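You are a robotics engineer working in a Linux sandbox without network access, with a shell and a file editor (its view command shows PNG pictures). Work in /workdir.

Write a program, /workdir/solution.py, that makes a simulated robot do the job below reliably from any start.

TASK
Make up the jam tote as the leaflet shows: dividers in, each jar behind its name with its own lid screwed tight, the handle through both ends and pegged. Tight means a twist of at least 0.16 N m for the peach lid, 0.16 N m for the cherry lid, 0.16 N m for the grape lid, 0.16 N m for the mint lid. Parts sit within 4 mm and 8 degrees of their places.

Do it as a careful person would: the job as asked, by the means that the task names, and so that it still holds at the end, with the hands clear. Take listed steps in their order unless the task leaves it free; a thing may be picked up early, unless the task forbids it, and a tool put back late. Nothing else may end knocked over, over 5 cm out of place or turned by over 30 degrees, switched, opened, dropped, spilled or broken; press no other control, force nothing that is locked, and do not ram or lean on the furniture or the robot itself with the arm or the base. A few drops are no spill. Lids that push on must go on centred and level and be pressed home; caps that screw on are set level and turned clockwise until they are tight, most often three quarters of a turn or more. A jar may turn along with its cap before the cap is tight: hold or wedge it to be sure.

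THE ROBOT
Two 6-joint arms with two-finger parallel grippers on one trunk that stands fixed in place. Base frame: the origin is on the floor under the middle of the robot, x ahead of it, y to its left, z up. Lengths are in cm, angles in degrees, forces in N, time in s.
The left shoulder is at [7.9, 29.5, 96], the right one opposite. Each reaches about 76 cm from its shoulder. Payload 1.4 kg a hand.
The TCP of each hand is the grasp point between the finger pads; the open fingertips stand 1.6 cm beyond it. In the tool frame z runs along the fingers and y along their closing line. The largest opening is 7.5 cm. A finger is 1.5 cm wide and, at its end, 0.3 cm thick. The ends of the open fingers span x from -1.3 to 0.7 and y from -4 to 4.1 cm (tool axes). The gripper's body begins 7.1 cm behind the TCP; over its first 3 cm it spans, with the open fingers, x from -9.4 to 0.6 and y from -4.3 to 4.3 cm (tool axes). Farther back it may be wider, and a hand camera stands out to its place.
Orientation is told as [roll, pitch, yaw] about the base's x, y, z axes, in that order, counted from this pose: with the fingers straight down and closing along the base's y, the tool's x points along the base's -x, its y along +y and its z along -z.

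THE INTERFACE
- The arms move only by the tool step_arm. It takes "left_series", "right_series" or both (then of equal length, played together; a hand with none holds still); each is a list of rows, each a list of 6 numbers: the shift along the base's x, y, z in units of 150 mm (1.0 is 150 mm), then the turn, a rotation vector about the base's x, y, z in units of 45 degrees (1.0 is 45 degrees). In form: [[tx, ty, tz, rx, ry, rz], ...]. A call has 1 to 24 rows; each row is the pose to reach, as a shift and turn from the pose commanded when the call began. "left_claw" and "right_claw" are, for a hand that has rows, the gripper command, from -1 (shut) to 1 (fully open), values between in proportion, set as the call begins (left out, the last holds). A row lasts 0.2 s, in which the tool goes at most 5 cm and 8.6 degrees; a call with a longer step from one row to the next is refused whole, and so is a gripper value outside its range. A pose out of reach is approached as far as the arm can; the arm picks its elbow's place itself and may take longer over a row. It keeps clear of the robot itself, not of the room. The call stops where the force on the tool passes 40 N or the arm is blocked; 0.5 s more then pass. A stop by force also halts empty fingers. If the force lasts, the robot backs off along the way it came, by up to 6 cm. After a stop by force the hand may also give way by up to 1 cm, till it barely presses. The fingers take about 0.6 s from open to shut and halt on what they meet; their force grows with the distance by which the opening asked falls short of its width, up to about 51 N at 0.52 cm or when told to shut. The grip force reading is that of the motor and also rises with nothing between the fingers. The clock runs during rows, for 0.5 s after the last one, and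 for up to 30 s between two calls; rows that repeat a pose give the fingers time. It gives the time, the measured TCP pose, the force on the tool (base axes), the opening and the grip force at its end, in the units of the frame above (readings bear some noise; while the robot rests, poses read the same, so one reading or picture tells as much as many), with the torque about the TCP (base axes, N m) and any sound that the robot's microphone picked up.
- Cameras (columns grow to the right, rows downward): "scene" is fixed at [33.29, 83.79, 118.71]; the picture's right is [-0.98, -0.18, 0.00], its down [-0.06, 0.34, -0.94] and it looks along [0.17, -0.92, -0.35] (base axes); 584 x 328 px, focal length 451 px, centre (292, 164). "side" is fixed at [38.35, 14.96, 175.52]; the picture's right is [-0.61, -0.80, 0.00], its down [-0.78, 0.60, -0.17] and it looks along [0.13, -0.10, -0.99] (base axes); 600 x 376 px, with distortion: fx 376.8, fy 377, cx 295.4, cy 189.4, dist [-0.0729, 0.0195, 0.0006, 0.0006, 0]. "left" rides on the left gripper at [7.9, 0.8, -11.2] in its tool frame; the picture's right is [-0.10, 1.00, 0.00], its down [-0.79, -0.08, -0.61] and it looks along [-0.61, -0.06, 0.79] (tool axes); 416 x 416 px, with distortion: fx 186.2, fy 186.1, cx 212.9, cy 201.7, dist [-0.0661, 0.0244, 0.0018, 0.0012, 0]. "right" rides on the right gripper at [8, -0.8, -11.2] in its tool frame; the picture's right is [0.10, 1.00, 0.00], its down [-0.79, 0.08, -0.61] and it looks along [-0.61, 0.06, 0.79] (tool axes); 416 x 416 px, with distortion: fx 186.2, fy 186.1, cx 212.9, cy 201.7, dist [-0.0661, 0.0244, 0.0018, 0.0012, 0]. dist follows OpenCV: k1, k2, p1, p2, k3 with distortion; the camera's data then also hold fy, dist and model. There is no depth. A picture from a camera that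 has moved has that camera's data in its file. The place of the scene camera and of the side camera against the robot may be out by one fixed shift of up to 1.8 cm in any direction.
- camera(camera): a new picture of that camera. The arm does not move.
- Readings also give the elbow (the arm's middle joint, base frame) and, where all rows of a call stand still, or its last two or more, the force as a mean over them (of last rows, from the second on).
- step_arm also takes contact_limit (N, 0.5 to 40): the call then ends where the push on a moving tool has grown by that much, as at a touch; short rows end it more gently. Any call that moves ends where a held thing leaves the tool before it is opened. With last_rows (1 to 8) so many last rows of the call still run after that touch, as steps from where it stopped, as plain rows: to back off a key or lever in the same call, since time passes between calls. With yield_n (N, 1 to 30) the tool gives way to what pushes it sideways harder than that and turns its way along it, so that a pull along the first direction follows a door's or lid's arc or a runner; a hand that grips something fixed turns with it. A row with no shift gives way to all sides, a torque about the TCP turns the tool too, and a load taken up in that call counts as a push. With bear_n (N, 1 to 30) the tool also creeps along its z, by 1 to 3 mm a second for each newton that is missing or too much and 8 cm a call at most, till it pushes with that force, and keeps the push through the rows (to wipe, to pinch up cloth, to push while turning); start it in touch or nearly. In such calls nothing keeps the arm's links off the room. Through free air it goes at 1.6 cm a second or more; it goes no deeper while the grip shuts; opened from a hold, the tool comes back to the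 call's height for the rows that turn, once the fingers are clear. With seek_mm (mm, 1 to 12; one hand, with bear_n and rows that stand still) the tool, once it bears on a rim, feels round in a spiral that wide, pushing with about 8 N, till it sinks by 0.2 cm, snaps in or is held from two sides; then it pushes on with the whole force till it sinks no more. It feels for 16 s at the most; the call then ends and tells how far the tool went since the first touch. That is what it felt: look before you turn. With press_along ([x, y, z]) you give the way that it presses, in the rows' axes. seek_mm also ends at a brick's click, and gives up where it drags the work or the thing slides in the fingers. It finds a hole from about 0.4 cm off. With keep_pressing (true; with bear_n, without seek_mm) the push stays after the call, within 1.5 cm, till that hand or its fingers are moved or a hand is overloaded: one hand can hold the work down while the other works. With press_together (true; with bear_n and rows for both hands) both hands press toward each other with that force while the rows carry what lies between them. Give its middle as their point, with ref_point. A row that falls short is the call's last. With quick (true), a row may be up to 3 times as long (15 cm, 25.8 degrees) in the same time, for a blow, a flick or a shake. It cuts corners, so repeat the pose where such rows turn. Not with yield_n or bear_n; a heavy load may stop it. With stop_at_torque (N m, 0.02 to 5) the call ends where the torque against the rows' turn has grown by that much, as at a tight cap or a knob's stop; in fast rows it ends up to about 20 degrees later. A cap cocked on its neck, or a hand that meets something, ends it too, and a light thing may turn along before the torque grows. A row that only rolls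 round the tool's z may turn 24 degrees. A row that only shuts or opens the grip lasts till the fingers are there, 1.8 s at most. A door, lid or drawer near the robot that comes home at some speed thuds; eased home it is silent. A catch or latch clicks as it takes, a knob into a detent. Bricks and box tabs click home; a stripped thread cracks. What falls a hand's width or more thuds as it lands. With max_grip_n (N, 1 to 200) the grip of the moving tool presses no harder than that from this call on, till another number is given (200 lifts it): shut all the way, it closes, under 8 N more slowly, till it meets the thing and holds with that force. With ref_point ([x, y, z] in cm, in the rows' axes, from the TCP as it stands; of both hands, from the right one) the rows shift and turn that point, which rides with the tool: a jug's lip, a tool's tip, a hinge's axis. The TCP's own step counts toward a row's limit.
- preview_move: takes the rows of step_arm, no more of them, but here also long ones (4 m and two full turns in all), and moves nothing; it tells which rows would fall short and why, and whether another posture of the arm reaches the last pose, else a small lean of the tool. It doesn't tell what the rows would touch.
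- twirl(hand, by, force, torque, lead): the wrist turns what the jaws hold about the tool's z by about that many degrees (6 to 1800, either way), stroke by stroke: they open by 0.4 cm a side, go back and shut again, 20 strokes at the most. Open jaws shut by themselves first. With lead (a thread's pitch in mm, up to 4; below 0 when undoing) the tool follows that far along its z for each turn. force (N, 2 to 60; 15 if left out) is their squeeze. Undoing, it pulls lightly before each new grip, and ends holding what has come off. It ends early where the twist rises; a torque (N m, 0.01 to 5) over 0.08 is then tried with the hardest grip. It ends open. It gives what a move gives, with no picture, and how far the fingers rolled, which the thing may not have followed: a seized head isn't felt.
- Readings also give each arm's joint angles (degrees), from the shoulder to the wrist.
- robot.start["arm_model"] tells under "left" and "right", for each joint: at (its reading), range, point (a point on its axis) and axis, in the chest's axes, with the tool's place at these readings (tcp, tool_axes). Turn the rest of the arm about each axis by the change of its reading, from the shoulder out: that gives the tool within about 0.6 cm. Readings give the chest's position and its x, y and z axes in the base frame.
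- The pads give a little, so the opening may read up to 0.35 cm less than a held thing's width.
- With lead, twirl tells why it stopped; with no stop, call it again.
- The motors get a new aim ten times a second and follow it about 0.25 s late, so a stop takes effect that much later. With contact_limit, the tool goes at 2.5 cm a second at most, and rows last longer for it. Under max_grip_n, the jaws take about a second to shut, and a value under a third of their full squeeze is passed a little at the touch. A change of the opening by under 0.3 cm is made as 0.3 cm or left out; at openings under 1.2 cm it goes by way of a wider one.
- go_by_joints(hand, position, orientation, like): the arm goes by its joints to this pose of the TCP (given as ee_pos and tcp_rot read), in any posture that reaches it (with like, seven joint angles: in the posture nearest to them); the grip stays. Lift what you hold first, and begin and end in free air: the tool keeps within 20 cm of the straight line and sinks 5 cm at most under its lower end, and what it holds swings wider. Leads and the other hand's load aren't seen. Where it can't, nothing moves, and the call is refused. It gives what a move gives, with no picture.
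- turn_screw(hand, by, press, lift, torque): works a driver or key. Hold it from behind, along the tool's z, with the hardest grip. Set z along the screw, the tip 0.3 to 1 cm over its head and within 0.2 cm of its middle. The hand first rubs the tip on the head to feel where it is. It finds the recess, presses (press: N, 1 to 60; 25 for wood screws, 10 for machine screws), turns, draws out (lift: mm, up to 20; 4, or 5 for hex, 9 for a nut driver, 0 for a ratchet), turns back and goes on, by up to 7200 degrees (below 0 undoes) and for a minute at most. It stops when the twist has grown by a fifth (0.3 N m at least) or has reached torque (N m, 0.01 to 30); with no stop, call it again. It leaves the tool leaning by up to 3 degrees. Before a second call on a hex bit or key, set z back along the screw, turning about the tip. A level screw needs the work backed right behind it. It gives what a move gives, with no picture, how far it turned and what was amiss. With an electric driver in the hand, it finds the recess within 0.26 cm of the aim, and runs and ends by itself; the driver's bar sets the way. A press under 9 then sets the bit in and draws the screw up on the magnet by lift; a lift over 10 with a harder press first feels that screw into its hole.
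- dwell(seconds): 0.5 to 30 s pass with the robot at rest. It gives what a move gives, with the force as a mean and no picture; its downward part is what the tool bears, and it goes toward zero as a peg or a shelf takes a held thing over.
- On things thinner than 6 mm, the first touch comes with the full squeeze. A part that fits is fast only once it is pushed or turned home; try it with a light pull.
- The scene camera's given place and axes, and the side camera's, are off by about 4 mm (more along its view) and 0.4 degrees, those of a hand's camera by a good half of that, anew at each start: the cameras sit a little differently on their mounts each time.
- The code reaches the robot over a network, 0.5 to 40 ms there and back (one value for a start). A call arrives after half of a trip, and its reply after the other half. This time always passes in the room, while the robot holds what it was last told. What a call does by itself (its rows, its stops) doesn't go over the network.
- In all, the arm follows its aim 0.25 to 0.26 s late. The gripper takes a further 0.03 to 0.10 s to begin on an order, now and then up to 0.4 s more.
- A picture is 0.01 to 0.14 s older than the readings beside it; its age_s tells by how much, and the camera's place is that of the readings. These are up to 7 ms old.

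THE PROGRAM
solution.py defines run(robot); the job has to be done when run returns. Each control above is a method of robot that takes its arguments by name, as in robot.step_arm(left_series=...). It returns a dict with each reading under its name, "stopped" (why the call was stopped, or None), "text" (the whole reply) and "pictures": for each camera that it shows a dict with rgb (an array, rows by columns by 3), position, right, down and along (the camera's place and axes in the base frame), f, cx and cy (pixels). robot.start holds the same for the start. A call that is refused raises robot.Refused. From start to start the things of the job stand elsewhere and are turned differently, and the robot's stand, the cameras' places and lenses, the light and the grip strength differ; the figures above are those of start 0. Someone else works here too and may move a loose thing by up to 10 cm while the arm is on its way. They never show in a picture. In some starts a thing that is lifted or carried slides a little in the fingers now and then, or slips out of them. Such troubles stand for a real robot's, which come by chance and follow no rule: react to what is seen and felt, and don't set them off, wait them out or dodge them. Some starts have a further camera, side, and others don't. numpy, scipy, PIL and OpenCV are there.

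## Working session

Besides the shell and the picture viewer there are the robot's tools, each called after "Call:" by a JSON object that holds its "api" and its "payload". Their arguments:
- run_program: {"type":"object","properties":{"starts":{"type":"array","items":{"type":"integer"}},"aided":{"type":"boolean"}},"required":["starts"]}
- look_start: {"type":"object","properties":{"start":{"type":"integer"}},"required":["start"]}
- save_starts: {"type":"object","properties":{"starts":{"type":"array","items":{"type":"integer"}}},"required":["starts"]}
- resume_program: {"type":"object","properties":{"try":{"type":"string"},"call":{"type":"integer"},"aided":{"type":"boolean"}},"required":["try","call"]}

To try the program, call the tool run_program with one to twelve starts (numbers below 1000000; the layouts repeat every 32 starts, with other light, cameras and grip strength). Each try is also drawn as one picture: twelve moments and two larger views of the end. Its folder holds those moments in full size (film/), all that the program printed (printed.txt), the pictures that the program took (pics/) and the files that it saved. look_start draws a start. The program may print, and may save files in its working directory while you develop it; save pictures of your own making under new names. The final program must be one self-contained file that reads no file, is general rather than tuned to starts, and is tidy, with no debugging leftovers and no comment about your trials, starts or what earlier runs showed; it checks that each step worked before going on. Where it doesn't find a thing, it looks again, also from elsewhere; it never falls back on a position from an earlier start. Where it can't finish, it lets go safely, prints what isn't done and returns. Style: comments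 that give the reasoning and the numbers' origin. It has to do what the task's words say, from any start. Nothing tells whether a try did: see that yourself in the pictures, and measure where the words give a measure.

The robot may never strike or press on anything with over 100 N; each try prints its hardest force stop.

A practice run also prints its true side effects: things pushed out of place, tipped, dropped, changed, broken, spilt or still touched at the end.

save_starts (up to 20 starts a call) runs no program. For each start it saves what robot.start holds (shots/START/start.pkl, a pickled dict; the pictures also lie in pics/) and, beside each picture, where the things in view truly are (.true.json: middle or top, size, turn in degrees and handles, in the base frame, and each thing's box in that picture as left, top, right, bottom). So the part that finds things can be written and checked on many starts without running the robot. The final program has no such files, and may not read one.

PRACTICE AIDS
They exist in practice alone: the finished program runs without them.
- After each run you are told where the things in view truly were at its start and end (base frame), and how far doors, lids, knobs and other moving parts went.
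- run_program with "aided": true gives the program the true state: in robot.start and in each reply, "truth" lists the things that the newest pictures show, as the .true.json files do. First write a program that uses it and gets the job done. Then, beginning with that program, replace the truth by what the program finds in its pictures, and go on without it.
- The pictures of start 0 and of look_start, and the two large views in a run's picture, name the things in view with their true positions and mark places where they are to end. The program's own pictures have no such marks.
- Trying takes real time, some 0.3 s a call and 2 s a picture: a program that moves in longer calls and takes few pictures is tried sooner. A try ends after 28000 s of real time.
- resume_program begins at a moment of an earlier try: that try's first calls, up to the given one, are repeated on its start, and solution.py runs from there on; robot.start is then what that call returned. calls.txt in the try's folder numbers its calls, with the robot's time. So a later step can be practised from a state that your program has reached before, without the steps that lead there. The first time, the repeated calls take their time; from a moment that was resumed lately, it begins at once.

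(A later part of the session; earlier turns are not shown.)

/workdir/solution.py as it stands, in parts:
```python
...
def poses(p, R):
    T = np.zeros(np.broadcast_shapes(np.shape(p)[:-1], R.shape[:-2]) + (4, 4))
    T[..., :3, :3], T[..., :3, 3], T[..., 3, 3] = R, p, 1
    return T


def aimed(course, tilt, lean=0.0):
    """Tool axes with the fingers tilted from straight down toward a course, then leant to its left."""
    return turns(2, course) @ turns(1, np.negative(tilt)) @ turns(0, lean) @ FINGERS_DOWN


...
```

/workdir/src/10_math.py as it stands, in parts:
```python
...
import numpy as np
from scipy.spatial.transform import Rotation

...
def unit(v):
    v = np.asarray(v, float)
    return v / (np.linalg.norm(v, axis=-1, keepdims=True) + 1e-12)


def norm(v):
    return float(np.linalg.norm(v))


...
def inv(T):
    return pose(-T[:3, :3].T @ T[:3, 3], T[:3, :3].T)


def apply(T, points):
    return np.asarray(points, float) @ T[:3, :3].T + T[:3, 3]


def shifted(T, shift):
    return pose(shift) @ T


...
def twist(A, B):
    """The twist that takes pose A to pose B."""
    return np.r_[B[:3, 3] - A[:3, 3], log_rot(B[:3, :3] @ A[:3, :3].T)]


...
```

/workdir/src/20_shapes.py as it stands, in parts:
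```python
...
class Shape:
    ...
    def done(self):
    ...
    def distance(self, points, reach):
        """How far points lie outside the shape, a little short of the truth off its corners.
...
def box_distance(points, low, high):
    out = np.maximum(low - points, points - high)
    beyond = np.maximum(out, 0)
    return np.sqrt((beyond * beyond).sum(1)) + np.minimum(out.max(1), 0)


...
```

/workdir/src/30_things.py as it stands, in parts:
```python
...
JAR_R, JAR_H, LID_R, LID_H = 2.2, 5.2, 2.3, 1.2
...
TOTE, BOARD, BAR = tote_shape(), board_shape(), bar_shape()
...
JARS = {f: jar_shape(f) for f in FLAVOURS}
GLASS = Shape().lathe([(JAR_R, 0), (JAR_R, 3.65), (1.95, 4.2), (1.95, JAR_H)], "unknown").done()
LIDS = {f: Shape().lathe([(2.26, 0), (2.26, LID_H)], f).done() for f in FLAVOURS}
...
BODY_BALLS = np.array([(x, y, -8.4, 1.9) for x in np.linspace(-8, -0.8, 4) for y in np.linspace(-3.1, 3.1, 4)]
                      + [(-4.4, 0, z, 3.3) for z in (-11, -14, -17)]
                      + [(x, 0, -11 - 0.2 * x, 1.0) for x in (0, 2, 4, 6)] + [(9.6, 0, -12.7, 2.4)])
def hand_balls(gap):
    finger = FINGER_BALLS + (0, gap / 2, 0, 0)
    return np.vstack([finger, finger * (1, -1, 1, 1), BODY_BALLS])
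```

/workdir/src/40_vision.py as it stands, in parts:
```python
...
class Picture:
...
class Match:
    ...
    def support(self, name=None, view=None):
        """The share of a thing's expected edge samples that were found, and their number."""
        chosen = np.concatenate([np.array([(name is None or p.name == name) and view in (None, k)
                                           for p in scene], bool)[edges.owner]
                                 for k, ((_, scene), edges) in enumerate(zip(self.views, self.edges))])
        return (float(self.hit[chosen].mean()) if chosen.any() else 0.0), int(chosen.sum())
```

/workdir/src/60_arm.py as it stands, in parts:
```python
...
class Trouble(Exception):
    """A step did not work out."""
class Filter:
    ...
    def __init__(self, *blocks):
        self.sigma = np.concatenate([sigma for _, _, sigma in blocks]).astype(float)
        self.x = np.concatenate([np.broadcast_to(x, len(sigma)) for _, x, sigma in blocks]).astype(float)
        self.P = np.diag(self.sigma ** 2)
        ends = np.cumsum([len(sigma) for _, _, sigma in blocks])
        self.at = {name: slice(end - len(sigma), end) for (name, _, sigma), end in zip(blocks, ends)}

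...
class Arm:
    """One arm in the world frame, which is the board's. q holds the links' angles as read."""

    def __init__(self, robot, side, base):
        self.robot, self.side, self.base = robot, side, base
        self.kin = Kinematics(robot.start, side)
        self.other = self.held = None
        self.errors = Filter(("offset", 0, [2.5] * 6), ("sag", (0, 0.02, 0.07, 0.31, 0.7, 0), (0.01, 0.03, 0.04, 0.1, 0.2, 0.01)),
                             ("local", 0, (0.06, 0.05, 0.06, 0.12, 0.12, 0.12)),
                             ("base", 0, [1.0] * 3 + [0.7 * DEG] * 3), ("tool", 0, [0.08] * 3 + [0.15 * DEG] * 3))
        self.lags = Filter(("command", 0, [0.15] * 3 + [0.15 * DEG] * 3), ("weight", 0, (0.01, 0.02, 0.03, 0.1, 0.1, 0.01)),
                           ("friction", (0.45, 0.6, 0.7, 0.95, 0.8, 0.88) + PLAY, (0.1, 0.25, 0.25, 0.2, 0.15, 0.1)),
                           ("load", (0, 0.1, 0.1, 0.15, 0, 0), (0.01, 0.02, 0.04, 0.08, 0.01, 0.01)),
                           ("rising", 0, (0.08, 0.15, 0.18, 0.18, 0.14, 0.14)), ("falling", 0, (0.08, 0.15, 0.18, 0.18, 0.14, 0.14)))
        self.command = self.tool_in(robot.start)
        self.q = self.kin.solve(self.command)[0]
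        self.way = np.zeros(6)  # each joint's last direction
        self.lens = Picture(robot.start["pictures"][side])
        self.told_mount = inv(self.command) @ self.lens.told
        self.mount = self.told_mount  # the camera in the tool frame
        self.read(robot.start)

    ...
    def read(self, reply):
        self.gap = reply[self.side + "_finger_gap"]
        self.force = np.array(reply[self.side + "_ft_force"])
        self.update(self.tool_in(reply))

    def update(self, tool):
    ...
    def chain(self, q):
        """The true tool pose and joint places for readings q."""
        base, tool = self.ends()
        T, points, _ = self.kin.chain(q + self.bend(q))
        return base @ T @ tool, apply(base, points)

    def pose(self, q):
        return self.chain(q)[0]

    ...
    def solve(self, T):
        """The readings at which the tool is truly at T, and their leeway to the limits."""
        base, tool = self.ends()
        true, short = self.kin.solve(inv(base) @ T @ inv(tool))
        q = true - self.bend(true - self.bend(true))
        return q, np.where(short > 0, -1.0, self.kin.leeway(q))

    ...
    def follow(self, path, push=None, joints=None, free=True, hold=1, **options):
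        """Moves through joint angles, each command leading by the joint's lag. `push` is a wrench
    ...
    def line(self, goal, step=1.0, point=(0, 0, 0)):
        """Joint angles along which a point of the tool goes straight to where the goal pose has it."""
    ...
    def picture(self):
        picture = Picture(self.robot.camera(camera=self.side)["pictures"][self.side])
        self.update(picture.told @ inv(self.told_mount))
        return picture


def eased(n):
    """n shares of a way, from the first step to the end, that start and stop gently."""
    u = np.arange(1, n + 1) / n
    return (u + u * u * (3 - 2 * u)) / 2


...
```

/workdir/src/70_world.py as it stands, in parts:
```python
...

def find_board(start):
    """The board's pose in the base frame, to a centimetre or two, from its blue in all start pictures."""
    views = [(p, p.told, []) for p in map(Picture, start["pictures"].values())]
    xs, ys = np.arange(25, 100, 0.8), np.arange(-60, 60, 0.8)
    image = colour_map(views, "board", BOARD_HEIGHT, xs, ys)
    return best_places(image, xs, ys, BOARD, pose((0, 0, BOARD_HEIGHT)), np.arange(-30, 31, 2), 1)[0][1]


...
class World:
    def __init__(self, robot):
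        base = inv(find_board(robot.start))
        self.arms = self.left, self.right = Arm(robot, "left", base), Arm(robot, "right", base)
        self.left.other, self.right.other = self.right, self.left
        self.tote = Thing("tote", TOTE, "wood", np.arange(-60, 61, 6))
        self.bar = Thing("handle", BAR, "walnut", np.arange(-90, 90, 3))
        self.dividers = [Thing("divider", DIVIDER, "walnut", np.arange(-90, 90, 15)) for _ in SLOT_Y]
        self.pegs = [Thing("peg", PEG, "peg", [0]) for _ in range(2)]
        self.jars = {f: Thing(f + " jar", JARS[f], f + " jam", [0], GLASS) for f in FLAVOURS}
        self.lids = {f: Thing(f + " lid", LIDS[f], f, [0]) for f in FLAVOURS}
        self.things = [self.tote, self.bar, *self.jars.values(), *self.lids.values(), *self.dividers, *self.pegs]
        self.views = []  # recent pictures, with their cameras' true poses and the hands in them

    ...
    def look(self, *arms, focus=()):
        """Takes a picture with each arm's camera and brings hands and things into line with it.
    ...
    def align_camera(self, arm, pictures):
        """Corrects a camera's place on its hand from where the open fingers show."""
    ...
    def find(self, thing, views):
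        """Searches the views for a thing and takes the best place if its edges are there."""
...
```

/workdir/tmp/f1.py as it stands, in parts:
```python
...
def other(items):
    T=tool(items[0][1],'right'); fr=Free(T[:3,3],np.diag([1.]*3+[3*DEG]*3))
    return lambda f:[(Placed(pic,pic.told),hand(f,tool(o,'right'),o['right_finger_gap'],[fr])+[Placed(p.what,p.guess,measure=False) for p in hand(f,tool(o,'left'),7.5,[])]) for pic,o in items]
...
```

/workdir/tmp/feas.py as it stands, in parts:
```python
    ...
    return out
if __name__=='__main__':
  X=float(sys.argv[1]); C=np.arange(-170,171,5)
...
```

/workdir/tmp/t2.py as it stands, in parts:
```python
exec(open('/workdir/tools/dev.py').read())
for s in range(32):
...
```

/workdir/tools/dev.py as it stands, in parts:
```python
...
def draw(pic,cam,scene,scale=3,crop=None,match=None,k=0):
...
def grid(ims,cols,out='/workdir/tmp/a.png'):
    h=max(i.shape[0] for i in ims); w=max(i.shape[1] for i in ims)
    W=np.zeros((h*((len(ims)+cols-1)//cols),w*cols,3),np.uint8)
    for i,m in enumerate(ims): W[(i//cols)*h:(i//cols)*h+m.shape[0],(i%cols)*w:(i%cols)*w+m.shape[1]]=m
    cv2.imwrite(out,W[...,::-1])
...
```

```bash
cd /workdir && python3 - <<'EOF'
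import json,glob
for s in range(0,32,3):
    th={}
    for f in sorted(glob.glob(f'shots/{s}/pics/*.true.json')):
        for t in json.load(open(f))['things']: th[t['name']]=t
    y0=th['handle bar']['centre'][1]+4
    print(s,y0,[{a:b for a,b in t.items() if a!='box'} for k,t in th.items() if not any(w in k for w in('lid','jar','peg','bar','divider','tote','board'))])
EOF
cat > src/75_paths.py <<'EOF'


# ---------------------------------------------------------------- keeping clear

RNG = np.random.default_rng(1)
ROOM = 1.3  # clearance on the way, where the hand strays by up to a centimetre
NO_BALLS = np.zeros((0, 4))


def load_balls(thing, grip):
    """A thing's edges as points in the frame of the tool that holds it with `grip` (thing in tool)."""
    points = thing.shape.points[::7] if thing.solid is thing.shape else thing.solid.rim
    return np.c_[apply(grip, points), np.zeros(len(points))]


def arm_balls(arm, q, balls):
    """Hand balls (tool frame) and balls along the links in the world, for a stack of joint angles."""
    T, joints = arm.chain(np.atleast_2d(q))
    hand = balls[:, :3] @ T[:, :3, :3].transpose(0, 2, 1) + T[:, None, :3, 3]
    links = [np.linspace(joints[:, i], joints[:, i + 1], n, axis=1) for i, n in ((2, 6), (3, 2))]
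    return np.concatenate([hand, *links], 1), np.r_[balls[:, 3], np.full(8, 3.6)]


def own_balls(arm, gap=None, coarse=False):
    balls = hand_balls(arm.gap if gap is None else gap)
    if coarse:
        balls = np.vstack([balls[:-len(BODY_BALLS):3], BODY_BALLS])
    return np.vstack([balls, load_balls(arm.held, arm.held.local)]) if arm.held else balls


def clearance(world, arm, q, balls, skip=(), others=None, reach=2.5):
    """The least distance (up to `reach`) from an arm to everything else, for a stack of joint angles.
    `others` are joint angles of the other arm to keep clear of instead of its present ones."""
    points, radii = arm_balls(arm, q, balls)
    count, points = len(points), points.reshape(-1, 3)
    radii = np.tile(radii, count)
    x, y, z = points.T
    # Off the board nothing is modelled, so stay high: the leaflet leans behind it, things may lie
    # beside it, and the robot's stand is in front.
    far = np.minimum.reduce([np.maximum(z + 0.8, -21 - x), 0.89 * (18.5 - x) + 0.45 * z,
                             np.maximum.reduce([33 - np.abs(y), z - 7.5, -14 - x]), x + 56])
    solids = [(BOARD, np.eye(4))] + [(t.solid, t.T) for t in world.known if t not in skip and t is not arm.held]
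    low = np.flatnonzero(z - radii < max(apply(T, s.middle)[2] + s.radius for s, T in solids[1:] or solids) + reach)
    for shape, T in solids:
        far[low] = np.minimum(far[low], shape.distance(apply(inv(T), points[low]), radii[low] + reach))
    if others is None or len(others):
        centres, sizes = arm_balls(arm.other, arm.other.q if others is None else others, own_balls(arm.other, coarse=True))
        sizes, centres = np.tile(sizes, len(centres)) + 0.8, centres.reshape(-1, 3)
        near = np.flatnonzero(box_distance(points, centres.min(0), centres.max(0)) < radii + sizes.max() + reach)
        far[near] = np.minimum(far[near], (cdist(points[near], centres) - sizes).min(1))
    return np.minimum((far - radii).reshape(count, -1).min(1), reach)


def span(arm, a, b):
    """About how far the farthest part of the hand goes between two postures."""
    A, B = arm.pose(a), arm.pose(b)
    return max(norm(B[:3, 3] - A[:3, 3]), 0.3 * np.abs(b - a).max(), 15 * norm(twist(A, B)[3:]))


def standoff(world, arm, T, balls, skip=()):
    """A pose in the open from which the tool can go straight to T."""
    back = -T[:3, 2] * (1, 1, 0)
    shifts = np.array([(side[0], side[1], up) for up in (2, 3.5, 6, 9) for side in
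                       [(0, 0), *(k * unit(back)[:2] for k in (1.5, 3)), (1.5, 0), (-1.5, 0), (0, 1.5), (0, -1.5)]])
    shares = np.linspace(0, 1, 7)
    q, leeway = arm.solve(poses(T[:3, 3] + shifts[:, None] * shares[:, None], T[:3, :3]))
    clear = clearance(world, arm, q.reshape(-1, 6), balls, skip).reshape(len(shifts), -1)
    merit = (np.minimum(clear[:, -1], ROOM + 0.3) + 3 * np.minimum(clear - clear[:, :1], 0).min(1)
             + np.minimum(clear, 0.8).mean(1) - 0.02 * np.linalg.norm(shifts, axis=1) - 9 * (leeway.min(1) < 1))
    return shifted(T, shifts[merit.argmax()])


def route(world, arm, goal):
    """Postures to pass on the way to a goal: none, one or two, each leg straight in the joints."""
    balls, start = own_balls(arm, coarse=True), arm.q
    ends = clearance(world, arm, np.array([start, goal]), balls)
    checked = {}

    def free(a, b):
        if (a, b) not in checked:
            q = np.linspace(nodes[a], nodes[b], int(span(arm, nodes[a], nodes[b]) / 1.2) + 3)
            # Next to a tight start or goal the full room cannot be asked for.
            need = np.minimum.reduce([np.full(len(q), ROOM)] + [
                room - 0.15 + 0.1 * np.abs(q - end).max(1) for room, end in zip(ends, (start, goal))])
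            checked[a, b] = (clearance(world, arm, q, balls, reach=ROOM + 0.1) > need - 1e-6).all()
        return checked[a, b]

    nodes = [start, goal]
    if free(0, 1):
        return [goal]
    for width in (1.0, 2.0, 3.0):
        shares = RNG.choice([0, 0, 0.25, 0.5, 0.75, 1, 1], 70)[:, None]
        T = arm.pose(start + shares * (goal - start) + RNG.normal(size=(70, 6)) * 4 * (width - 1))
        T[:, :3, 3] += RNG.normal(size=(70, 3)) * (1.5 * width) + np.outer(RNG.uniform(2, 8 + 6 * width, 70), (-0.3, 0, 1))
        q, leeway = arm.solve(T)
        q = q[leeway > 3]
        nodes += list(q[clearance(world, arm, q, balls) > ROOM + 0.3]) if len(q) else []
        places = np.hstack([arm.pose(np.array(nodes))[:, :3, 3], 0.2 * np.array(nodes)])
        d = cdist(places, places)
        cost = d[0][:, None] + d + d[1][None] + 3 * (d > 0)
        budget = len(checked) + 160
        for a, b in zip(*np.unravel_index(np.argsort(cost, None), cost.shape)):
            if min(a, b) > 1 and free(0, a) and free(b, 1) and (a == b or free(a, b)):
                return [nodes[i] for i in dict.fromkeys((a, b, 1))]
            if len(checked) > budget:
                break
    raise Trouble(f"no free way for the {arm.side} arm")


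def swing(arm, postures, pace=2.6):
    """Moves straight in the joints from posture to posture."""
    path, last = [], arm.q
    for q in postures:
        path += list(last + np.outer(eased(int(span(arm, last, q) / pace) + 2), q - last))
        last = q
    if not arm.follow(path, hold=2):
        raise Trouble(f"the {arm.side} arm was stopped: {arm.reply['stopped']}")


def withdraw(world, arm):
    """Takes the hand out into the open, if it is close to something."""
    balls = own_balls(arm)
    if clearance(world, arm, arm.q, balls)[0] < ROOM:
        arm.follow(arm.line(standoff(world, arm, arm.T, balls)), free=False)


def travel(world, arm, T):
    """Takes the tool to a pose in the open."""
    goal, leeway = arm.solve(T)
    if leeway < 0:
        raise Trouble(f"out of the {arm.side} arm's reach")
    withdraw(world, arm)
    swing(arm, route(world, arm, goal))
EOF
python3 - <<'EOF'
p='/workdir/src/10_math.py'; s=open(p).read()
s=s.replace("from scipy.spatial.transform","from scipy.spatial.distance import cdist\nfrom scipy.spatial.transform"); open(p,'w').write(s)
p='/workdir/src/30_things.py'; s=open(p).read()
s=s.replace('''(1.95, JAR_H)], "unknown").done()''','''(1.95, JAR_H)], "unknown").done()'''); open(p,'w').write(s)
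p='/workdir/src/75_paths.py'; s=open(p).read()
s=s.replace("points = thing.shape.points[::7] if thing.solid is thing.shape else thing.solid.rim","points = thing.solid.points[::7]"); open(p,'w').write(s)
p='/workdir/src/70_world.py'; s=open(p).read()
s=s.replace('''def find_board(start):
    """The board's pose in the base frame, to a centimetre or two, from its blue in all start pictures."""
    views = [(p, p.told, []) for p in map(Picture, start["pictures"].values())]
''','''def find_board(pictures):
    """The board's pose in the base frame, to a centimetre or two, from its blue."""
    views = [(p, p.told, []) for p in pictures]
''').replace('''        base = inv(find_board(robot.start))
        self.arms = self.left, self.right = Arm(robot, "left", base), Arm(robot, "right", base)
''','''        self.robot = robot
        self.arms = self.left, self.right = Arm(robot, "left"), Arm(robot, "right")
''')
open(p,'w').write(s)
p='/workdir/src/60_arm.py'; s=open(p).read()
s=s.replace('''    def __init__(self, robot, side, base):
        self.robot, self.side, self.base = robot, side, base
''','''    def __init__(self, robot, side):
        self.robot, self.side, self.sign = robot, side, 1 if side == "left" else -1
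        self.base = np.eye(4)  # the robot's base in the world, set once the board is found
''')
open(p,'w').write(s)
EOF
cat > tools/build.py <<'EOF'
# build.py [extra files...]: concatenates src/*.py (+ dev extras) into solution.py
import sys,glob
open('/workdir/solution.py','w').write(''.join(open(f).read() for f in sorted(glob.glob('/workdir/src/*.py')))+''.join('\n\n'+open(f).read() for f in sys.argv[1:]))
EOF
cat > tools/x3.py <<'EOF'
import pickle
def run(robot):
    w=World(robot); log=[]
    for spec in ([(40,14,101,-8,12),(45,20,95,-25,22),(42,8,94,5,25)]):
        for a in w.arms:
            x,y,z,c,t=spec; T=pose((x,a.sign*y,z),aimed(a.sign*c,t))
            if y<10 and a.sign==1: continue
            q=a.solve(T)[0]; swing(a,[q]); print(a.side,np.round(a.q-q,2))
        for a in w.arms:
            d=robot.camera(camera=a.side); log.append((a.side,d['pictures'][a.side],a.reply,a.command))
    pickle.dump((robot.start,log),open('log.pkl','wb'))
EOF
python3 tools/build.py tools/x3.py && python3 -c "import solution"
```

```text
0 6.0 [{'name': 'orange t-shirt', 'centre': [61.1, 49.3, 77.2], 'corners': [[56.0, 39.2, 74.4], [72.9, 54.0, 74.8], [65.5, 59.1, 74.2], [51.2, 42.2, 74.4]], 'top_z': 85.1, 'own_corners': [[61.6, 41.4, 74.1], [60.7, 48.6, 74.1], [70.9, 54.2, 74.1], [53.4, 43.8, 74.1]], 'lies_open': 0.21, 'neck': [63.3, 57.7, 74.5]}]
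3 6.0 []
6 -4.0 [{'name': 'orange t-shirt', 'centre': [61.1, 39.3, 77.2], 'corners': [[56.0, 29.2, 74.4], [72.9, 44.0, 74.8], [65.5, 49.1, 74.2], [51.1, 32.2, 74.4]], 'top_z': 85.1, 'own_corners': [[61.6, 31.4, 74.1], [60.7, 38.6, 74.1], [70.9, 44.2, 74.1], [53.4, 33.8, 74.1]], 'lies_open': 0.21, 'neck': [63.3, 47.7, 74.5]}]
9 -4.0 [{'name': 'orange t-shirt', 'centre': [61.1, 39.3, 77.2], 'corners': [[56.0, 29.2, 74.4], [72.9, 44.0, 74.8], [65.5, 49.1, 74.2], [51.1, 32.2, 74.4]], 'top_z': 85.1, 'own_corners': [[61.6, 31.4, 74.1], [60.7, 38.6, 74.1], [70.9, 44.2, 74.1], [53.4, 33.8, 74.1]], 'lies_open': 0.21, 'neck': [63.3, 47.7, 74.5]}]
12 -9.0 [{'name': 'orange t-shirt', 'centre': [61.1, 34.3, 77.2], 'corners': [[56.0, 24.2, 74.4], [72.9, 39.0, 74.8], [65.5, 44.1, 74.2], [51.1, 27.2, 74.4]], 'top_z': 85.1, 'own_corners': [[61.6, 26.4, 74.1], [60.7, 33.6, 74.1], [70.9, 39.2, 74.1], [53.4, 28.8, 74.1]], 'lies_open': 0.21, 'neck': [63.3, 42.7, 74.5]}]
15 -9.0 [{'name': 'orange t-shirt', 'centre': [61.1, 34.3, 77.2], 'corners': [[56.0, 24.2, 74.4], [72.9, 39.0, 74.8], [65.5, 44.1, 74.2], [51.1, 27.2, 74.4]], 'top_z': 85.1, 'own_corners': [[61.6, 26.4, 74.1], [60.7, 33.6, 74.1], [70.9, 39.2, 74.1], [53.4, 28.8, 74.1]], 'lies_open': 0.21, 'neck': [63.3, 42.7, 74.5]}]
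18 1.0 [{'name': 'orange t-shirt', 'centre': [61.1, 44.3, 77.2], 'corners': [[56.0, 34.2, 74.4], [72.9, 49.0, 74.8], [65.5, 54.1, 74.2], [51.1, 37.2, 74.4]], 'top_z': 85.1, 'own_corners': [[61.6, 36.4, 74.1], [60.7, 43.6, 74.1], [70.9, 49.2, 74.1], [53.4, 38.8, 74.1]], 'lies_open': 0.21, 'neck': [63.3, 52.7, 74.5]}]
21 6.0 [{'name': 'orange t-shirt', 'centre': [61.1, 49.3, 77.2], 'corners': [[56.0, 39.2, 74.4], [72.8, 54.0, 74.8], [65.5, 59.2, 74.2], [51.1, 42.2, 74.4]], 'top_z': 85.1, 'own_corners': [[61.5, 41.4, 74.1], [60.7, 48.6, 74.1], [70.9, 54.2, 74.1], [53.4, 43.8, 74.1]], 'lies_open': 0.21, 'neck': [63.3, 57.7, 74.5]}]
24 -4.0 []
27 -4.0 [{'name': 'orange t-shirt', 'centre': [61.1, 39.3, 77.2], 'corners': [[56.0, 29.2, 74.4], [72.9, 44.0, 74.8], [65.5, 49.1, 74.2], [51.1, 32.2, 74.4]], 'top_z': 85.1, 'own_corners': [[61.6, 31.4, 74.1], [60.7, 38.6, 74.1], [70.9, 44.2, 74.1], [53.4, 33.8, 74.1]], 'lies_open': 0.21, 'neck': [63.3, 47.7, 74.5]}]
30 -9.0 [{'name': 'orange t-shirt', 'centre': [61.1, 34.3, 77.2], 'corners': [[56.0, 24.2, 74.4], [72.9, 39.0, 74.8], [65.5, 44.1, 74.2], [51.1, 27.2, 74.4]], 'top_z': 85.1, 'own_corners': [[61.6, 26.4, 74.1], [60.7, 33.6, 74.1], [70.9, 39.2, 74.1], [53.4, 28.8, 74.1]], 'lies_open': 0.21, 'neck': [63.3, 42.7, 74.5]}]
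```

Call:
{"api": "run_program", "payload": {"starts": [0,4,9,11,12,16,18,21]}}

```text
start 0: the program ran to its end; ended at 12 s after 11 calls; force stops 0; side effects: none; picture: runs/011_start0/film.png
truly, at the start (base frame, cm): divider middle [45.5, 13.5, 76.4], turned -90.0 degrees; divider middle [45.5, 8.5, 76.4], turned -90.0 degrees; peach jam jar middle [61.0, 28.5, 77.4], turned -90.0 degrees; cherry jam jar middle [45.0, 28.5, 77.4], turned -90.0 degrees; grape jam jar middle [53.0, 23.0, 77.4], turned -90.0 degrees; mint jam jar middle [67.5, 22.5, 77.4], turned -90.0 degrees; handle bar middle [67.5, 2.0, 76.6], turned -90.0 degrees; handle peg middle [45.5, 2.2, 76.6], turned -90.0 degrees; handle peg middle [45.5, -2.2, 76.6], turned -90.0 degrees; peach lid middle [53.0, -11.0, 75.4], turned -90.0 degrees; cherry lid middle [61.0, -16.5, 75.4], turned -90.0 degrees; grape lid middle [46.4, -9.5, 75.4], turned -173.0 degrees; mint lid middle [45.5, -16.8, 75.4], turned -90.0 degrees; wooden tote middle [56.0, 6.0, 81.1], turned -90.0 degrees; prep board middle [56.0, 6.0, 75.4], turned -90.0 degrees; orange t-shirt middle [61.1, 49.3, 77.2], its own corners (two of the hem, then the upper outer ends) [[61.6, 41.4, 74.1], [60.7, 48.6, 74.1], [70.9, 54.2, 74.1], [53.4, 43.8, 74.1]], the middle of its top edge [63.3, 57.7, 74.5], 21% lying open
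truly, at the end (base frame, cm): divider middle [45.5, 13.5, 76.4], turned -90.0 degrees; divider middle [45.5, 8.5, 76.4], turned -90.0 degrees; peach jam jar middle [61.0, 28.5, 77.4], turned -90.0 degrees; cherry jam jar middle [45.0, 28.5, 77.4], turned -90.0 degrees; grape jam jar middle [53.0, 23.0, 77.4], turned -90.0 degrees; mint jam jar middle [67.5, 22.5, 77.4], turned -90.0 degrees; handle bar middle [67.5, 2.0, 76.6], turned -90.0 degrees; handle peg middle [45.5, 2.2, 76.6], turned -90.0 degrees; handle peg middle [45.5, -2.2, 76.6], turned -90.0 degrees; peach lid middle [53.0, -11.0, 75.4], turned -90.0 degrees; cherry lid middle [61.0, -16.5, 75.4], turned -90.0 degrees; grape lid middle [46.4, -9.5, 75.4], turned -173.0 degrees; mint lid middle [45.5, -16.8, 75.4], turned -90.0 degrees; wooden tote middle [56.0, 6.0, 81.1], turned -90.0 degrees; prep board middle [56.0, 6.0, 75.4], turned -90.0 degrees; orange t-shirt middle [61.1, 49.3, 77.2], its own corners (two of the hem, then the upper outer ends) [[61.6, 41.4, 74.1], [60.7, 48.6, 74.1], [70.9, 54.2, 74.1], [53.4, 43.8, 74.1]], the middle of its top edge [63.3, 57.7, 74.5], 21% lying open
left [-0.09  0.4  -0.12 -0.37 -0.07 -0.18]
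right [-0.16  0.47 -0.28 -0.54 -0.1  -0.34]
left [0.24 0.25 0.38 0.27 0.2  0.03]
right [-0.05  0.01  0.41  0.44  0.01 -0.01]
right [ 0.68 -0.08  0.08  0.84 -0.06  0.81]

start 4: the program ran to its end; ended at 13 s after 11 calls; force stops 0; side effects: none; picture: runs/011_start4/film.png
truly, at the start (base frame, cm): divider middle [45.5, 3.5, 76.4], turned -90.0 degrees; divider middle [45.5, -1.5, 76.4], turned -90.0 degrees; peach jam jar middle [61.0, 18.5, 77.4], turned -90.0 degrees; cherry jam jar middle [45.0, 18.5, 77.4], turned -90.0 degrees; grape jam jar middle [53.9, 11.6, 77.4], turned -111.0 degrees; mint jam jar middle [68.2, 11.8, 77.4], turned -31.0 degrees; handle bar middle [67.5, -8.0, 76.6], turned -90.0 degrees; handle peg middle [45.2, -6.1, 76.6], turned -98.0 degrees; handle peg middle [45.5, -12.2, 76.6], turned -90.0 degrees; peach lid middle [53.0, -21.0, 75.4], turned -90.0 degrees; cherry lid middle [61.0, -26.5, 75.4], turned -90.0 degrees; grape lid middle [44.5, -19.0, 75.4], turned -90.0 degrees; mint lid middle [45.5, -26.8, 75.4], turned -90.0 degrees; wooden tote middle [56.0, -4.0, 81.1], turned -90.0 degrees; prep board middle [56.0, -4.0, 75.4], turned -90.0 degrees; orange t-shirt middle [61.1, 39.3, 77.2], its own corners (two of the hem, then the upper outer ends) [[61.6, 31.4, 74.1], [60.7, 38.6, 74.1], [70.9, 44.2, 74.1], [53.4, 33.8, 74.1]], the middle of its top edge [63.3, 47.7, 74.5], 21% lying open
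truly, at the end (base frame, cm): divider middle [45.5, 3.5, 76.4], turned -90.0 degrees; divider middle [45.5, -1.5, 76.4], turned -90.0 degrees; peach jam jar middle [61.0, 18.5, 77.4], turned -90.0 degrees; cherry jam jar middle [45.0, 18.5, 77.4], turned -90.0 degrees; grape jam jar middle [53.9, 11.6, 77.4], turned -111.0 degrees; mint jam jar middle [68.2, 11.8, 77.4], turned -31.0 degrees; handle bar middle [67.5, -8.0, 76.6], turned -90.0 degrees; handle peg middle [45.2, -6.1, 76.6], turned -98.0 degrees; handle peg middle [45.5, -12.2, 76.6], turned -90.0 degrees; peach lid middle [53.0, -21.0, 75.4], turned -90.0 degrees; cherry lid middle [61.0, -26.5, 75.4], turned -90.0 degrees; grape lid middle [44.5, -19.0, 75.4], turned -90.0 degrees; mint lid middle [45.5, -26.8, 75.4], turned -90.0 degrees; wooden tote middle [56.0, -4.0, 81.1], turned -90.0 degrees; prep board middle [56.0, -4.0, 75.4], turned -90.0 degrees; orange t-shirt middle [61.1, 39.3, 77.2], its own corners (two of the hem, then the upper outer ends) [[61.6, 31.4, 74.1], [60.7, 38.6, 74.1], [70.9, 44.2, 74.1], [53.4, 33.8, 74.1]], the middle of its top edge [63.3, 47.7, 74.5], 21% lying open
left [-0.16 -0.07  0.32 -0.75  0.22 -0.2 ]
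right [ 0.07  0.16  0.37 -0.33  0.01 -0.02]
left [ 0.2   0.01  0.06  0.78 -0.03  0.19]
right [-0.4   0.72 -0.47  0.72 -0.03 -0.14]
right [ 0.47  0.05 -0.19  0.34 -0.2   0.02]

start 9: the program ran to its end; ended at 15 s after 11 calls; force stops 0; side effects: none; picture: runs/011_start9/film.png
truly, at the start (base frame, cm): divider middle [45.5, 3.5, 76.4], turned -90.0 degrees; divider middle [45.5, -1.5, 76.4], turned -90.0 degrees; peach jam jar middle [61.0, 18.5, 77.4], turned -90.0 degrees; cherry jam jar middle [45.0, 18.5, 77.4], turned -90.0 degrees; grape jam jar middle [53.0, 13.0, 77.4], turned -90.0 degrees; mint jam jar middle [67.5, 12.5, 77.4], turned -90.0 degrees; handle bar middle [67.5, -8.0, 76.6], turned -90.0 degrees; handle peg middle [48.7, -7.1, 75.4], turned -91.0 degrees; handle peg middle [47.2, -12.3, 76.6], turned -26.0 degrees; peach lid middle [53.0, -21.0, 75.4], turned -90.0 degrees; cherry lid middle [60.2, -24.7, 75.4], turned -170.0 degrees; grape lid middle [44.5, -19.0, 75.4], turned -90.0 degrees; mint lid middle [45.5, -26.8, 75.4], turned -90.0 degrees; orange t-shirt middle [61.1, 39.3, 77.2], its own corners (two of the hem, then the upper outer ends) [[61.6, 31.4, 74.1], [60.7, 38.6, 74.1], [70.9, 44.2, 74.1], [53.4, 33.8, 74.1]], the middle of its top edge [63.3, 47.7, 74.5], 21% lying open
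truly, at the end (base frame, cm): divider middle [45.5, 3.5, 76.4], turned -90.0 degrees; divider middle [45.5, -1.5, 76.4], turned -90.0 degrees; peach jam jar middle [61.0, 18.5, 77.4], turned -90.0 degrees; cherry jam jar middle [45.0, 18.5, 77.4], turned -90.0 degrees; grape jam jar middle [53.0, 13.0, 77.4], turned -90.0 degrees; mint jam jar middle [67.5, 12.5, 77.4], turned -90.0 degrees; handle bar middle [67.5, -8.0, 76.6], turned -90.0 degrees; handle peg middle [48.7, -7.1, 75.4], turned -91.0 degrees; handle peg middle [47.2, -12.3, 76.6], turned -26.0 degrees; peach lid middle [53.0, -21.0, 75.4], turned -90.0 degrees; cherry lid middle [60.2, -24.7, 75.4], turned -170.0 degrees; grape lid middle [44.5, -19.0, 75.4], turned -90.0 degrees; mint lid middle [45.5, -26.8, 75.4], turned -90.0 degrees; wooden tote middle [56.0, -4.0, 81.1], turned -90.0 degrees; prep board middle [56.0, -4.0, 75.4], turned -90.0 degrees; orange t-shirt middle [61.1, 39.3, 77.2], its own corners (two of the hem, then the upper outer ends) [[61.6, 31.4, 74.1], [60.7, 38.6, 74.1], [70.9, 44.2, 74.1], [53.4, 33.8, 74.1]], the middle of its top edge [63.3, 47.7, 74.5], 21% lying open
left [-0.4   0.34  0.1  -0.46  0.03 -0.29]
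right [ 0.2   0.36 -0.1   0.51  0.09  0.21]
left [0.89 0.08 0.48 0.33 0.08 0.22]
right [-0.36  0.33  0.45 -0.16 -0.29 -0.36]
right [-0.16  0.09 -0.03 -0.14 -0.05 -0.13]

start 11: the program ran to its end; ended at 13 s after 11 calls; force stops 0; side effects: none; picture: runs/011_start11/film.png
truly, at the start (base frame, cm): divider middle [45.5, 3.5, 76.4], turned -90.0 degrees; divider middle [45.5, -1.5, 76.4], turned -90.0 degrees; peach jam jar middle [60.7, 19.9, 77.4], turned -177.0 degrees; cherry jam jar middle [45.0, 18.5, 77.4], turned -90.0 degrees; grape jam jar middle [53.0, 13.0, 77.4], turned -90.0 degrees; mint jam jar middle [67.5, 12.5, 77.4], turned -90.0 degrees; handle bar middle [67.5, -8.0, 76.6], turned -90.0 degrees; handle peg middle [45.5, -7.8, 76.6], turned -90.0 degrees; handle peg middle [49.0, -13.7, 75.4], turned -61.0 degrees; peach lid middle [54.3, -19.8, 75.4], turned 57.0 degrees; cherry lid middle [61.0, -26.5, 75.4], turned -90.0 degrees; grape lid middle [44.5, -19.0, 75.4], turned -90.0 degrees; mint lid middle [45.5, -26.8, 75.4], turned -90.0 degrees; orange t-shirt middle [61.1, 39.3, 77.2], its own corners (two of the hem, then the upper outer ends) [[61.6, 31.4, 74.1], [60.7, 38.6, 74.1], [70.9, 44.2, 74.1], [53.4, 33.8, 74.1]], the middle of its top edge [63.3, 47.7, 74.5], 21% lying open; wooden tote middle [56.0, -4.0, 81.1], turned -90.0 degrees; prep board middle [56.0, -4.0, 75.4], turned -90.0 degrees
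truly, at the end (base frame, cm): divider middle [45.5, 3.5, 76.4], turned -90.0 degrees; divider middle [45.5, -1.5, 76.4], turned -90.0 degrees; peach jam jar middle [60.7, 19.9, 77.4], turned -177.0 degrees; cherry jam jar middle [45.0, 18.5, 77.4], turned -90.0 degrees; grape jam jar middle [53.0, 13.0, 77.4], turned -90.0 degrees; mint jam jar middle [67.5, 12.5, 77.4], turned -90.0 degrees; handle bar middle [67.5, -8.0, 76.6], turned -90.0 degrees; handle peg middle [45.5, -7.8, 76.6], turned -90.0 degrees; handle peg middle [49.0, -13.7, 75.4], turned -61.0 degrees; peach lid middle [54.3, -19.8, 75.4], turned 57.0 degrees; cherry lid middle [61.0, -26.5, 75.4], turned -90.0 degrees; grape lid middle [44.5, -19.0, 75.4], turned -90.0 degrees; mint lid middle [45.5, -26.8, 75.4], turned -90.0 degrees; wooden tote middle [56.0, -4.0, 81.1], turned -90.0 degrees; prep board middle [56.0, -4.0, 75.4], turned -90.0 degrees; orange t-shirt middle [61.1, 39.3, 77.2], its own corners (two of the hem, then the upper outer ends) [[61.6, 31.4, 74.1], [60.7, 38.6, 74.1], [70.9, 44.2, 74.1], [53.4, 33.8, 74.1]], the middle of its top edge [63.3, 47.7, 74.5], 21% lying open
left [-0.53  0.49 -0.37 -0.62 -0.11 -0.24]
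right [ 0.01  0.5  -0.25 -0.52  0.16  0.  ]
left [0.75 0.01 0.43 0.44 0.06 0.41]
right [-0.08 -0.11  0.44  0.03 -0.03 -0.08]
right [ 0.18 -0.05 -0.01  0.43 -0.31 -0.1 ]

start 12: the program ran to its end; ended at 15 s after 11 calls; force stops 0; side effects: none; picture: runs/011_start12/film.png
truly, at the start (base frame, cm): divider middle [45.5, -1.5, 76.4], turned -90.0 degrees; divider middle [45.5, -6.5, 76.4], turned -90.0 degrees; peach jam jar middle [61.0, 13.5, 77.4], turned -90.0 degrees; cherry jam jar middle [45.0, 13.5, 77.4], turned -90.0 degrees; grape jam jar middle [53.0, 8.0, 77.4], turned -90.0 degrees; mint jam jar middle [67.5, 7.5, 77.4], turned -90.0 degrees; handle bar middle [67.5, -13.0, 76.6], turned -90.0 degrees; handle peg middle [45.5, -12.8, 76.6], turned -90.0 degrees; handle peg middle [45.5, -17.2, 76.6], turned -90.0 degrees; peach lid middle [53.3, -24.8, 75.4], turned 101.0 degrees; cherry lid middle [62.7, -31.7, 75.4], turned -58.0 degrees; grape lid middle [44.5, -24.0, 75.4], turned -90.0 degrees; mint lid middle [45.5, -31.8, 75.4], turned -90.0 degrees; orange t-shirt middle [61.1, 34.3, 77.2], its own corners (two of the hem, then the upper outer ends) [[61.6, 26.4, 74.1], [60.7, 33.6, 74.1], [70.9, 39.2, 74.1], [53.4, 28.8, 74.1]], the middle of its top edge [63.3, 42.7, 74.5], 21% lying open
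truly, at the end (base frame, cm): divider middle [45.5, -1.5, 76.4], turned -90.0 degrees; divider middle [45.5, -6.5, 76.4], turned -90.0 degrees; peach jam jar middle [61.0, 13.5, 77.4], turned -90.0 degrees; cherry jam jar middle [45.0, 13.5, 77.4], turned -90.0 degrees; grape jam jar middle [53.0, 8.0, 77.4], turned -90.0 degrees; mint jam jar middle [67.5, 7.5, 77.4], turned -90.0 degrees; handle bar middle [67.5, -13.0, 76.6], turned -90.0 degrees; handle peg middle [45.5, -12.8, 76.6], turned -90.0 degrees; handle peg middle [45.5, -17.2, 76.6], turned -90.0 degrees; peach lid middle [53.3, -24.8, 75.4], turned 101.0 degrees; cherry lid middle [62.7, -31.7, 75.4], turned -58.0 degrees; grape lid middle [44.5, -24.0, 75.4], turned -90.0 degrees; mint lid middle [45.5, -31.8, 75.4], turned -90.0 degrees; wooden tote middle [56.0, -9.0, 81.1], turned -90.0 degrees; prep board middle [56.0, -9.0, 75.4], turned -90.0 degrees; orange t-shirt middle [61.1, 34.3, 77.2], its own corners (two of the hem, then the upper outer ends) [[61.6, 26.4, 74.1], [60.7, 33.6, 74.1], [70.9, 39.2, 74.1], [53.4, 28.8, 74.1]], the middle of its top edge [63.3, 42.7, 74.5], 21% lying open
left [-0.21  0.4  -0.25 -0.47 -0.   -0.05]
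right [ 0.36  0.47 -0.38 -0.18  0.06  0.16]
left [ 0.18 -0.03  0.3   0.61  0.08 -0.01]
right [-0.67  0.09  0.25  0.23 -0.02 -0.16]
right [-0.05  0.19 -0.12  0.5  -0.38 -0.15]

start 16: the program ran to its end; ended at 14 s after 11 calls; force stops 0; side effects: none; picture: runs/011_start16/film.png
truly, at the start (base frame, cm): divider middle [45.5, 3.5, 76.4], turned -90.0 degrees; divider middle [45.5, -1.5, 76.4], turned -90.0 degrees; peach jam jar middle [61.0, 18.5, 77.4], turned -90.0 degrees; cherry jam jar middle [45.0, 18.5, 77.4], turned -90.0 degrees; grape jam jar middle [53.0, 13.0, 77.4], turned -90.0 degrees; mint jam jar middle [67.5, 12.5, 77.4], turned -90.0 degrees; handle bar middle [67.5, -8.0, 76.6], turned -90.0 degrees; handle peg middle [45.5, -7.8, 76.6], turned -90.0 degrees; handle peg middle [45.5, -12.2, 76.6], turned -90.0 degrees; peach lid middle [53.0, -21.0, 75.4], turned -90.0 degrees; cherry lid middle [61.0, -26.5, 75.4], turned -90.0 degrees; grape lid middle [44.5, -19.0, 75.4], turned -90.0 degrees; mint lid middle [43.5, -27.0, 75.4], turned 80.0 degrees; wooden tote middle [56.0, -4.0, 81.1], turned -90.0 degrees; prep board middle [56.0, -4.0, 75.4], turned -90.0 degrees; orange t-shirt middle [61.1, 39.3, 77.2], its own corners (two of the hem, then the upper outer ends) [[61.6, 31.4, 74.1], [60.7, 38.6, 74.1], [70.9, 44.2, 74.1], [53.4, 33.8, 74.1]], the middle of its top edge [63.3, 47.7, 74.5], 21% lying open
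truly, at the end (base frame, cm): divider middle [45.5, 3.5, 76.4], turned -90.0 degrees; divider middle [45.5, -1.5, 76.4], turned -90.0 degrees; peach jam jar middle [61.0, 18.5, 77.4], turned -90.0 degrees; cherry jam jar middle [45.0, 18.5, 77.4], turned -90.0 degrees; grape jam jar middle [53.0, 13.0, 77.4], turned -90.0 degrees; mint jam jar middle [67.5, 12.5, 77.4], turned -90.0 degrees; handle bar middle [67.5, -8.0, 76.6], turned -90.0 degrees; handle peg middle [45.5, -7.8, 76.6], turned -90.0 degrees; handle peg middle [45.5, -12.2, 76.6], turned -90.0 degrees; peach lid middle [53.0, -21.0, 75.4], turned -90.0 degrees; cherry lid middle [61.0, -26.5, 75.4], turned -90.0 degrees; grape lid middle [44.5, -19.0, 75.4], turned -90.0 degrees; mint lid middle [43.5, -27.0, 75.4], turned 80.0 degrees; wooden tote middle [56.0, -4.0, 81.1], turned -90.0 degrees; prep board middle [56.0, -4.0, 75.4], turned -90.0 degrees; orange t-shirt middle [61.1, 39.3, 77.2], its own corners (two of the hem, then the upper outer ends) [[61.6, 31.4, 74.1], [60.7, 38.6, 74.1], [70.9, 44.2, 74.1], [53.4, 33.8, 74.1]], the middle of its top edge [63.3, 47.7, 74.5], 21% lying open
left [ 0.05  0.42 -0.33  1.77  0.04 -0.08]
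right [ 0.03  0.14 -0.02 -0.72  0.18 -0.3 ]
left [-0.05  0.09  1.   -0.26 -0.23  0.19]
right [-0.28  0.21  0.11  0.55 -0.07  0.3 ]
right [ 0.19  0.26 -0.12  0.54 -0.41  0.16]

start 18: the program ran to its end; ended at 15 s after 11 calls; force stops 0; side effects: none; picture: runs/011_start18/film.png
truly, at the start (base frame, cm): divider middle [45.5, 8.5, 76.4], turned -90.0 degrees; divider middle [45.5, 3.5, 76.4], turned -90.0 degrees; peach jam jar middle [61.0, 23.5, 77.4], turned -90.0 degrees; cherry jam jar middle [46.9, 21.7, 77.4], turned 88.0 degrees; grape jam jar middle [53.0, 18.0, 77.4], turned -90.0 degrees; mint jam jar middle [67.0, 16.3, 77.4], turned -11.0 degrees; handle bar middle [67.5, -3.0, 76.6], turned -90.0 degrees; handle peg middle [47.1, -3.2, 76.6], turned -32.0 degrees; handle peg middle [45.5, -7.2, 76.6], turned -90.0 degrees; peach lid middle [52.2, -17.7, 75.4], turned -50.0 degrees; cherry lid middle [61.0, -21.5, 75.4], turned -90.0 degrees; grape lid middle [44.5, -14.0, 75.4], turned -90.0 degrees; mint lid middle [45.5, -21.8, 75.4], turned -90.0 degrees; orange t-shirt middle [61.1, 44.3, 77.2], its own corners (two of the hem, then the upper outer ends) [[61.6, 36.4, 74.1], [60.7, 43.6, 74.1], [70.9, 49.2, 74.1], [53.4, 38.8, 74.1]], the middle of its top edge [63.3, 52.7, 74.5], 21% lying open
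truly, at the end (base frame, cm): divider middle [45.5, 8.5, 76.4], turned -90.0 degrees; divider middle [45.5, 3.5, 76.4], turned -90.0 degrees; peach jam jar middle [61.0, 23.5, 77.4], turned -90.0 degrees; cherry jam jar middle [46.9, 21.7, 77.4], turned 88.0 degrees; grape jam jar middle [53.0, 18.0, 77.4], turned -90.0 degrees; mint jam jar middle [67.0, 16.3, 77.4], turned -11.0 degrees; handle bar middle [67.5, -3.0, 76.6], turned -90.0 degrees; handle peg middle [47.1, -3.2, 76.6], turned -32.0 degrees; handle peg middle [45.5, -7.2, 76.6], turned -90.0 degrees; peach lid middle [52.2, -17.7, 75.4], turned -50.0 degrees; cherry lid middle [61.0, -21.5, 75.4], turned -90.0 degrees; grape lid middle [44.5, -14.0, 75.4], turned -90.0 degrees; mint lid middle [45.5, -21.8, 75.4], turned -90.0 degrees; wooden tote middle [56.0, 1.0, 81.1], turned -90.0 degrees; prep board middle [56.0, 1.0, 75.4], turned -90.0 degrees; orange t-shirt middle [61.1, 44.3, 77.2], its own corners (two of the hem, then the upper outer ends) [[61.6, 36.4, 74.1], [60.7, 43.6, 74.1], [70.9, 49.2, 74.1], [53.4, 38.8, 74.1]], the middle of its top edge [63.3, 52.7, 74.5], 21% lying open
left [-0.02 -0.39  1.02  0.35 -0.1  -0.1 ]
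right [ 0.38  0.58  0.09 -0.83  0.24 -0.02]
left [ 0.36  0.41  0.62 -0.34  0.18  0.37]
right [-1.03  0.23 -0.25  0.83 -0.23 -0.3 ]
right [ 0.23 -0.49  0.26 -0.57  0.09 -0.03]

start 21: the program ran to its end; ended at 15 s after 11 calls; force stops 0; side effects: none; picture: runs/011_start21/film.png
truly, at the start (base frame, cm): divider middle [45.5, 13.5, 76.4], turned -90.0 degrees; divider middle [45.5, 8.5, 76.4], turned -90.0 degrees; peach jam jar middle [61.0, 28.5, 77.4], turned -90.0 degrees; cherry jam jar middle [45.0, 28.5, 77.4], turned -90.0 degrees; grape jam jar middle [53.0, 23.0, 77.4], turned -90.0 degrees; mint jam jar middle [67.5, 22.5, 77.4], turned -90.0 degrees; handle bar middle [67.5, 2.0, 76.6], turned -90.0 degrees; handle peg middle [47.0, 3.4, 76.6], turned -43.0 degrees; handle peg middle [45.5, -2.2, 76.6], turned -90.0 degrees; peach lid middle [53.0, -11.0, 75.4], turned -90.0 degrees; cherry lid middle [61.0, -16.5, 75.4], turned -90.0 degrees; grape lid middle [44.5, -9.0, 75.4], turned -90.0 degrees; mint lid middle [45.5, -16.8, 75.4], turned -90.0 degrees; orange t-shirt middle [61.1, 49.3, 77.2], its own corners (two of the hem, then the upper outer ends) [[61.5, 41.4, 74.1], [60.7, 48.6, 74.1], [70.9, 54.2, 74.1], [53.4, 43.8, 74.1]], the middle of its top edge [63.3, 57.7, 74.5], 21% lying open
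truly, at the end (base frame, cm): divider middle [45.5, 13.5, 76.4], turned -90.0 degrees; divider middle [45.5, 8.5, 76.4], turned -90.0 degrees; peach jam jar middle [61.0, 28.5, 77.4], turned -90.0 degrees; cherry jam jar middle [45.0, 28.5, 77.4], turned -90.0 degrees; grape jam jar middle [53.0, 23.0, 77.4], turned -90.0 degrees; mint jam jar middle [67.5, 22.5, 77.4], turned -90.0 degrees; handle bar middle [67.5, 2.0, 76.6], turned -90.0 degrees; handle peg middle [47.0, 3.4, 76.6], turned -43.0 degrees; handle peg middle [45.5, -2.2, 76.6], turned -90.0 degrees; peach lid middle [53.0, -11.0, 75.4], turned -90.0 degrees; cherry lid middle [61.0, -16.5, 75.4], turned -90.0 degrees; grape lid middle [44.5, -9.0, 75.4], turned -90.0 degrees; mint lid middle [45.5, -16.8, 75.4], turned -90.0 degrees; wooden tote middle [56.0, 6.0, 81.1], turned -90.0 degrees; prep board middle [56.0, 6.0, 75.4], turned -90.0 degrees; orange t-shirt middle [61.1, 49.3, 77.2], its own corners (two of the hem, then the upper outer ends) [[61.5, 41.4, 74.1], [60.7, 48.6, 74.1], [70.9, 54.2, 74.1], [53.4, 43.8, 74.1]], the middle of its top edge [63.3, 57.7, 74.5], 21% lying open
left [-0.23  0.34 -0.02 -0.08  0.24 -0.2 ]
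right [ 0.06  0.39 -0.18  0.67  0.06  0.23]
left [ 0.58  0.36  0.13  0.24 -0.17  0.03]
right [-0.4   0.2   0.7  -0.34 -0.   -0.11]
right [ 0.13 -0.05  0.12 -0.02 -0.06 -0.16]
```

```bash
cd /workdir && sed -i 's/z - 7.5, -14 - x/z - 10.5, -12 - x/' src/75_paths.py && python3 - <<'EOF'
p='/workdir/src/60_arm.py'; s=open(p).read()
s=s.replace("    return (u + u * u * (3 - 2 * u)) / 2\n","    return 1 - (1 - u) ** 2.3 * (1 + 1.6 * u)\n"); open(p,'w').write(s)
EOF
cat > tmp/t3.py <<'EOF'
exec(open('/workdir/tools/dev.py').read())
def truth(s):
    th={}
    for f in sorted(glob.glob(f'shots/{s%32}/pics/*.true.json')):
        for t in json.load(open(f))['things']: th[t['name'],tuple(t['centre'])]=t
    y0=min((6,1,-4,-9),key=lambda y:abs(y-[t for t in th.values() if t['name']=='handle bar'][0]['centre'][1]-4))
    return np.array([np.array(t['centre'])-(56,y0,74.8) for t in th.values()]),[t['name'] for t in th.values()]
class R: pass
def replay(s):
    st,log=pickle.load(open(f'runs/011_start{s}/log.pkl','rb')); r=R(); r.start=st; w=World(r)
    def stage(k):
        for a,(side,pic,rep,cmd) in zip(w.arms,log[2*k:2*k+2]):
            a.command=cmd; a.read(rep); a.picture=(lambda a=a,pic=pic:(a.update(Picture(pic).told@inv(a.told_mount)),Picture(pic))[1])
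    return w,st,log,stage
if __name__=='__main__':
  ims=[]
  for s in map(int,sys.argv[1:]):
    w,st,log,stage=replay(s); stage(0); t0=time.time()
    B=find_board([Picture(p) for k,p in st['pictures'].items() if k=='scene']+[a.picture() for a in w.arms])
    for a,k in zip(w.arms,(0,1)):
        a.base=inv(B); w.align_camera(a,[Picture(l[1]) for l in log[k::2]])
    for k in range(2):
        stage(k)
        for a in w.arms:
            ok=w.look(a); print(s,k,a.side,ok,'%.2f %d'%w.match.support(),end=' | ')
            ims.append(draw(w.match.views[0][0].what,None,None,1,None,w.match))
    print('%.1f s'%(time.time()-t0)); P,N=truth(s); t0=time.time()
    for t in w.things:
        ok=w.find(t,w.views[-4:])
        if ok:
            c=apply(t.T,t.shape.middle); i=np.argmin(np.linalg.norm(P-c,axis=1)); e=(c-P[i])[:2]
            if norm(e)>.2 or N[i].split()[-1][:3]!=t.name.split()[-1][:3] and t is not w.bar: print('   ',t.name,N[i],e)
        else: print('   ',t.name,'NOT FOUND')
    print('   %.1f s'%(time.time()-t0))
  grid(ims[:16],4)
EOF
OMP_NUM_THREADS=1 python3 tmp/t3.py 0 4 9 11
```

```text
0 0 left True 0.75 205 | 0 0 right True 0.73 209 | 0 1 left True 0.71 281 | 0 1 right True 0.66 159 | 0.7 s
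   7.1 s
4 0 left True 0.74 202 | 4 0 right True 0.75 227 | 4 1 left True 0.62 172 | 4 1 right True 0.76 256 | 0.6 s
   8.1 s
9 0 left True 0.81 200 | 9 0 right True 0.81 222 | 9 1 left True 0.66 167 | 9 1 right True 0.80 258 | 0.7 s
    tote handle peg [7.28 3.11]
    peg NOT FOUND
    peg NOT FOUND
   7.7 s
11 0 left True 0.79 209 | 11 0 right True 0.80 225 | 11 1 left True 0.72 183 | 11 1 right True 0.80 257 | 0.7 s
    peg NOT FOUND
   7.0 s
```

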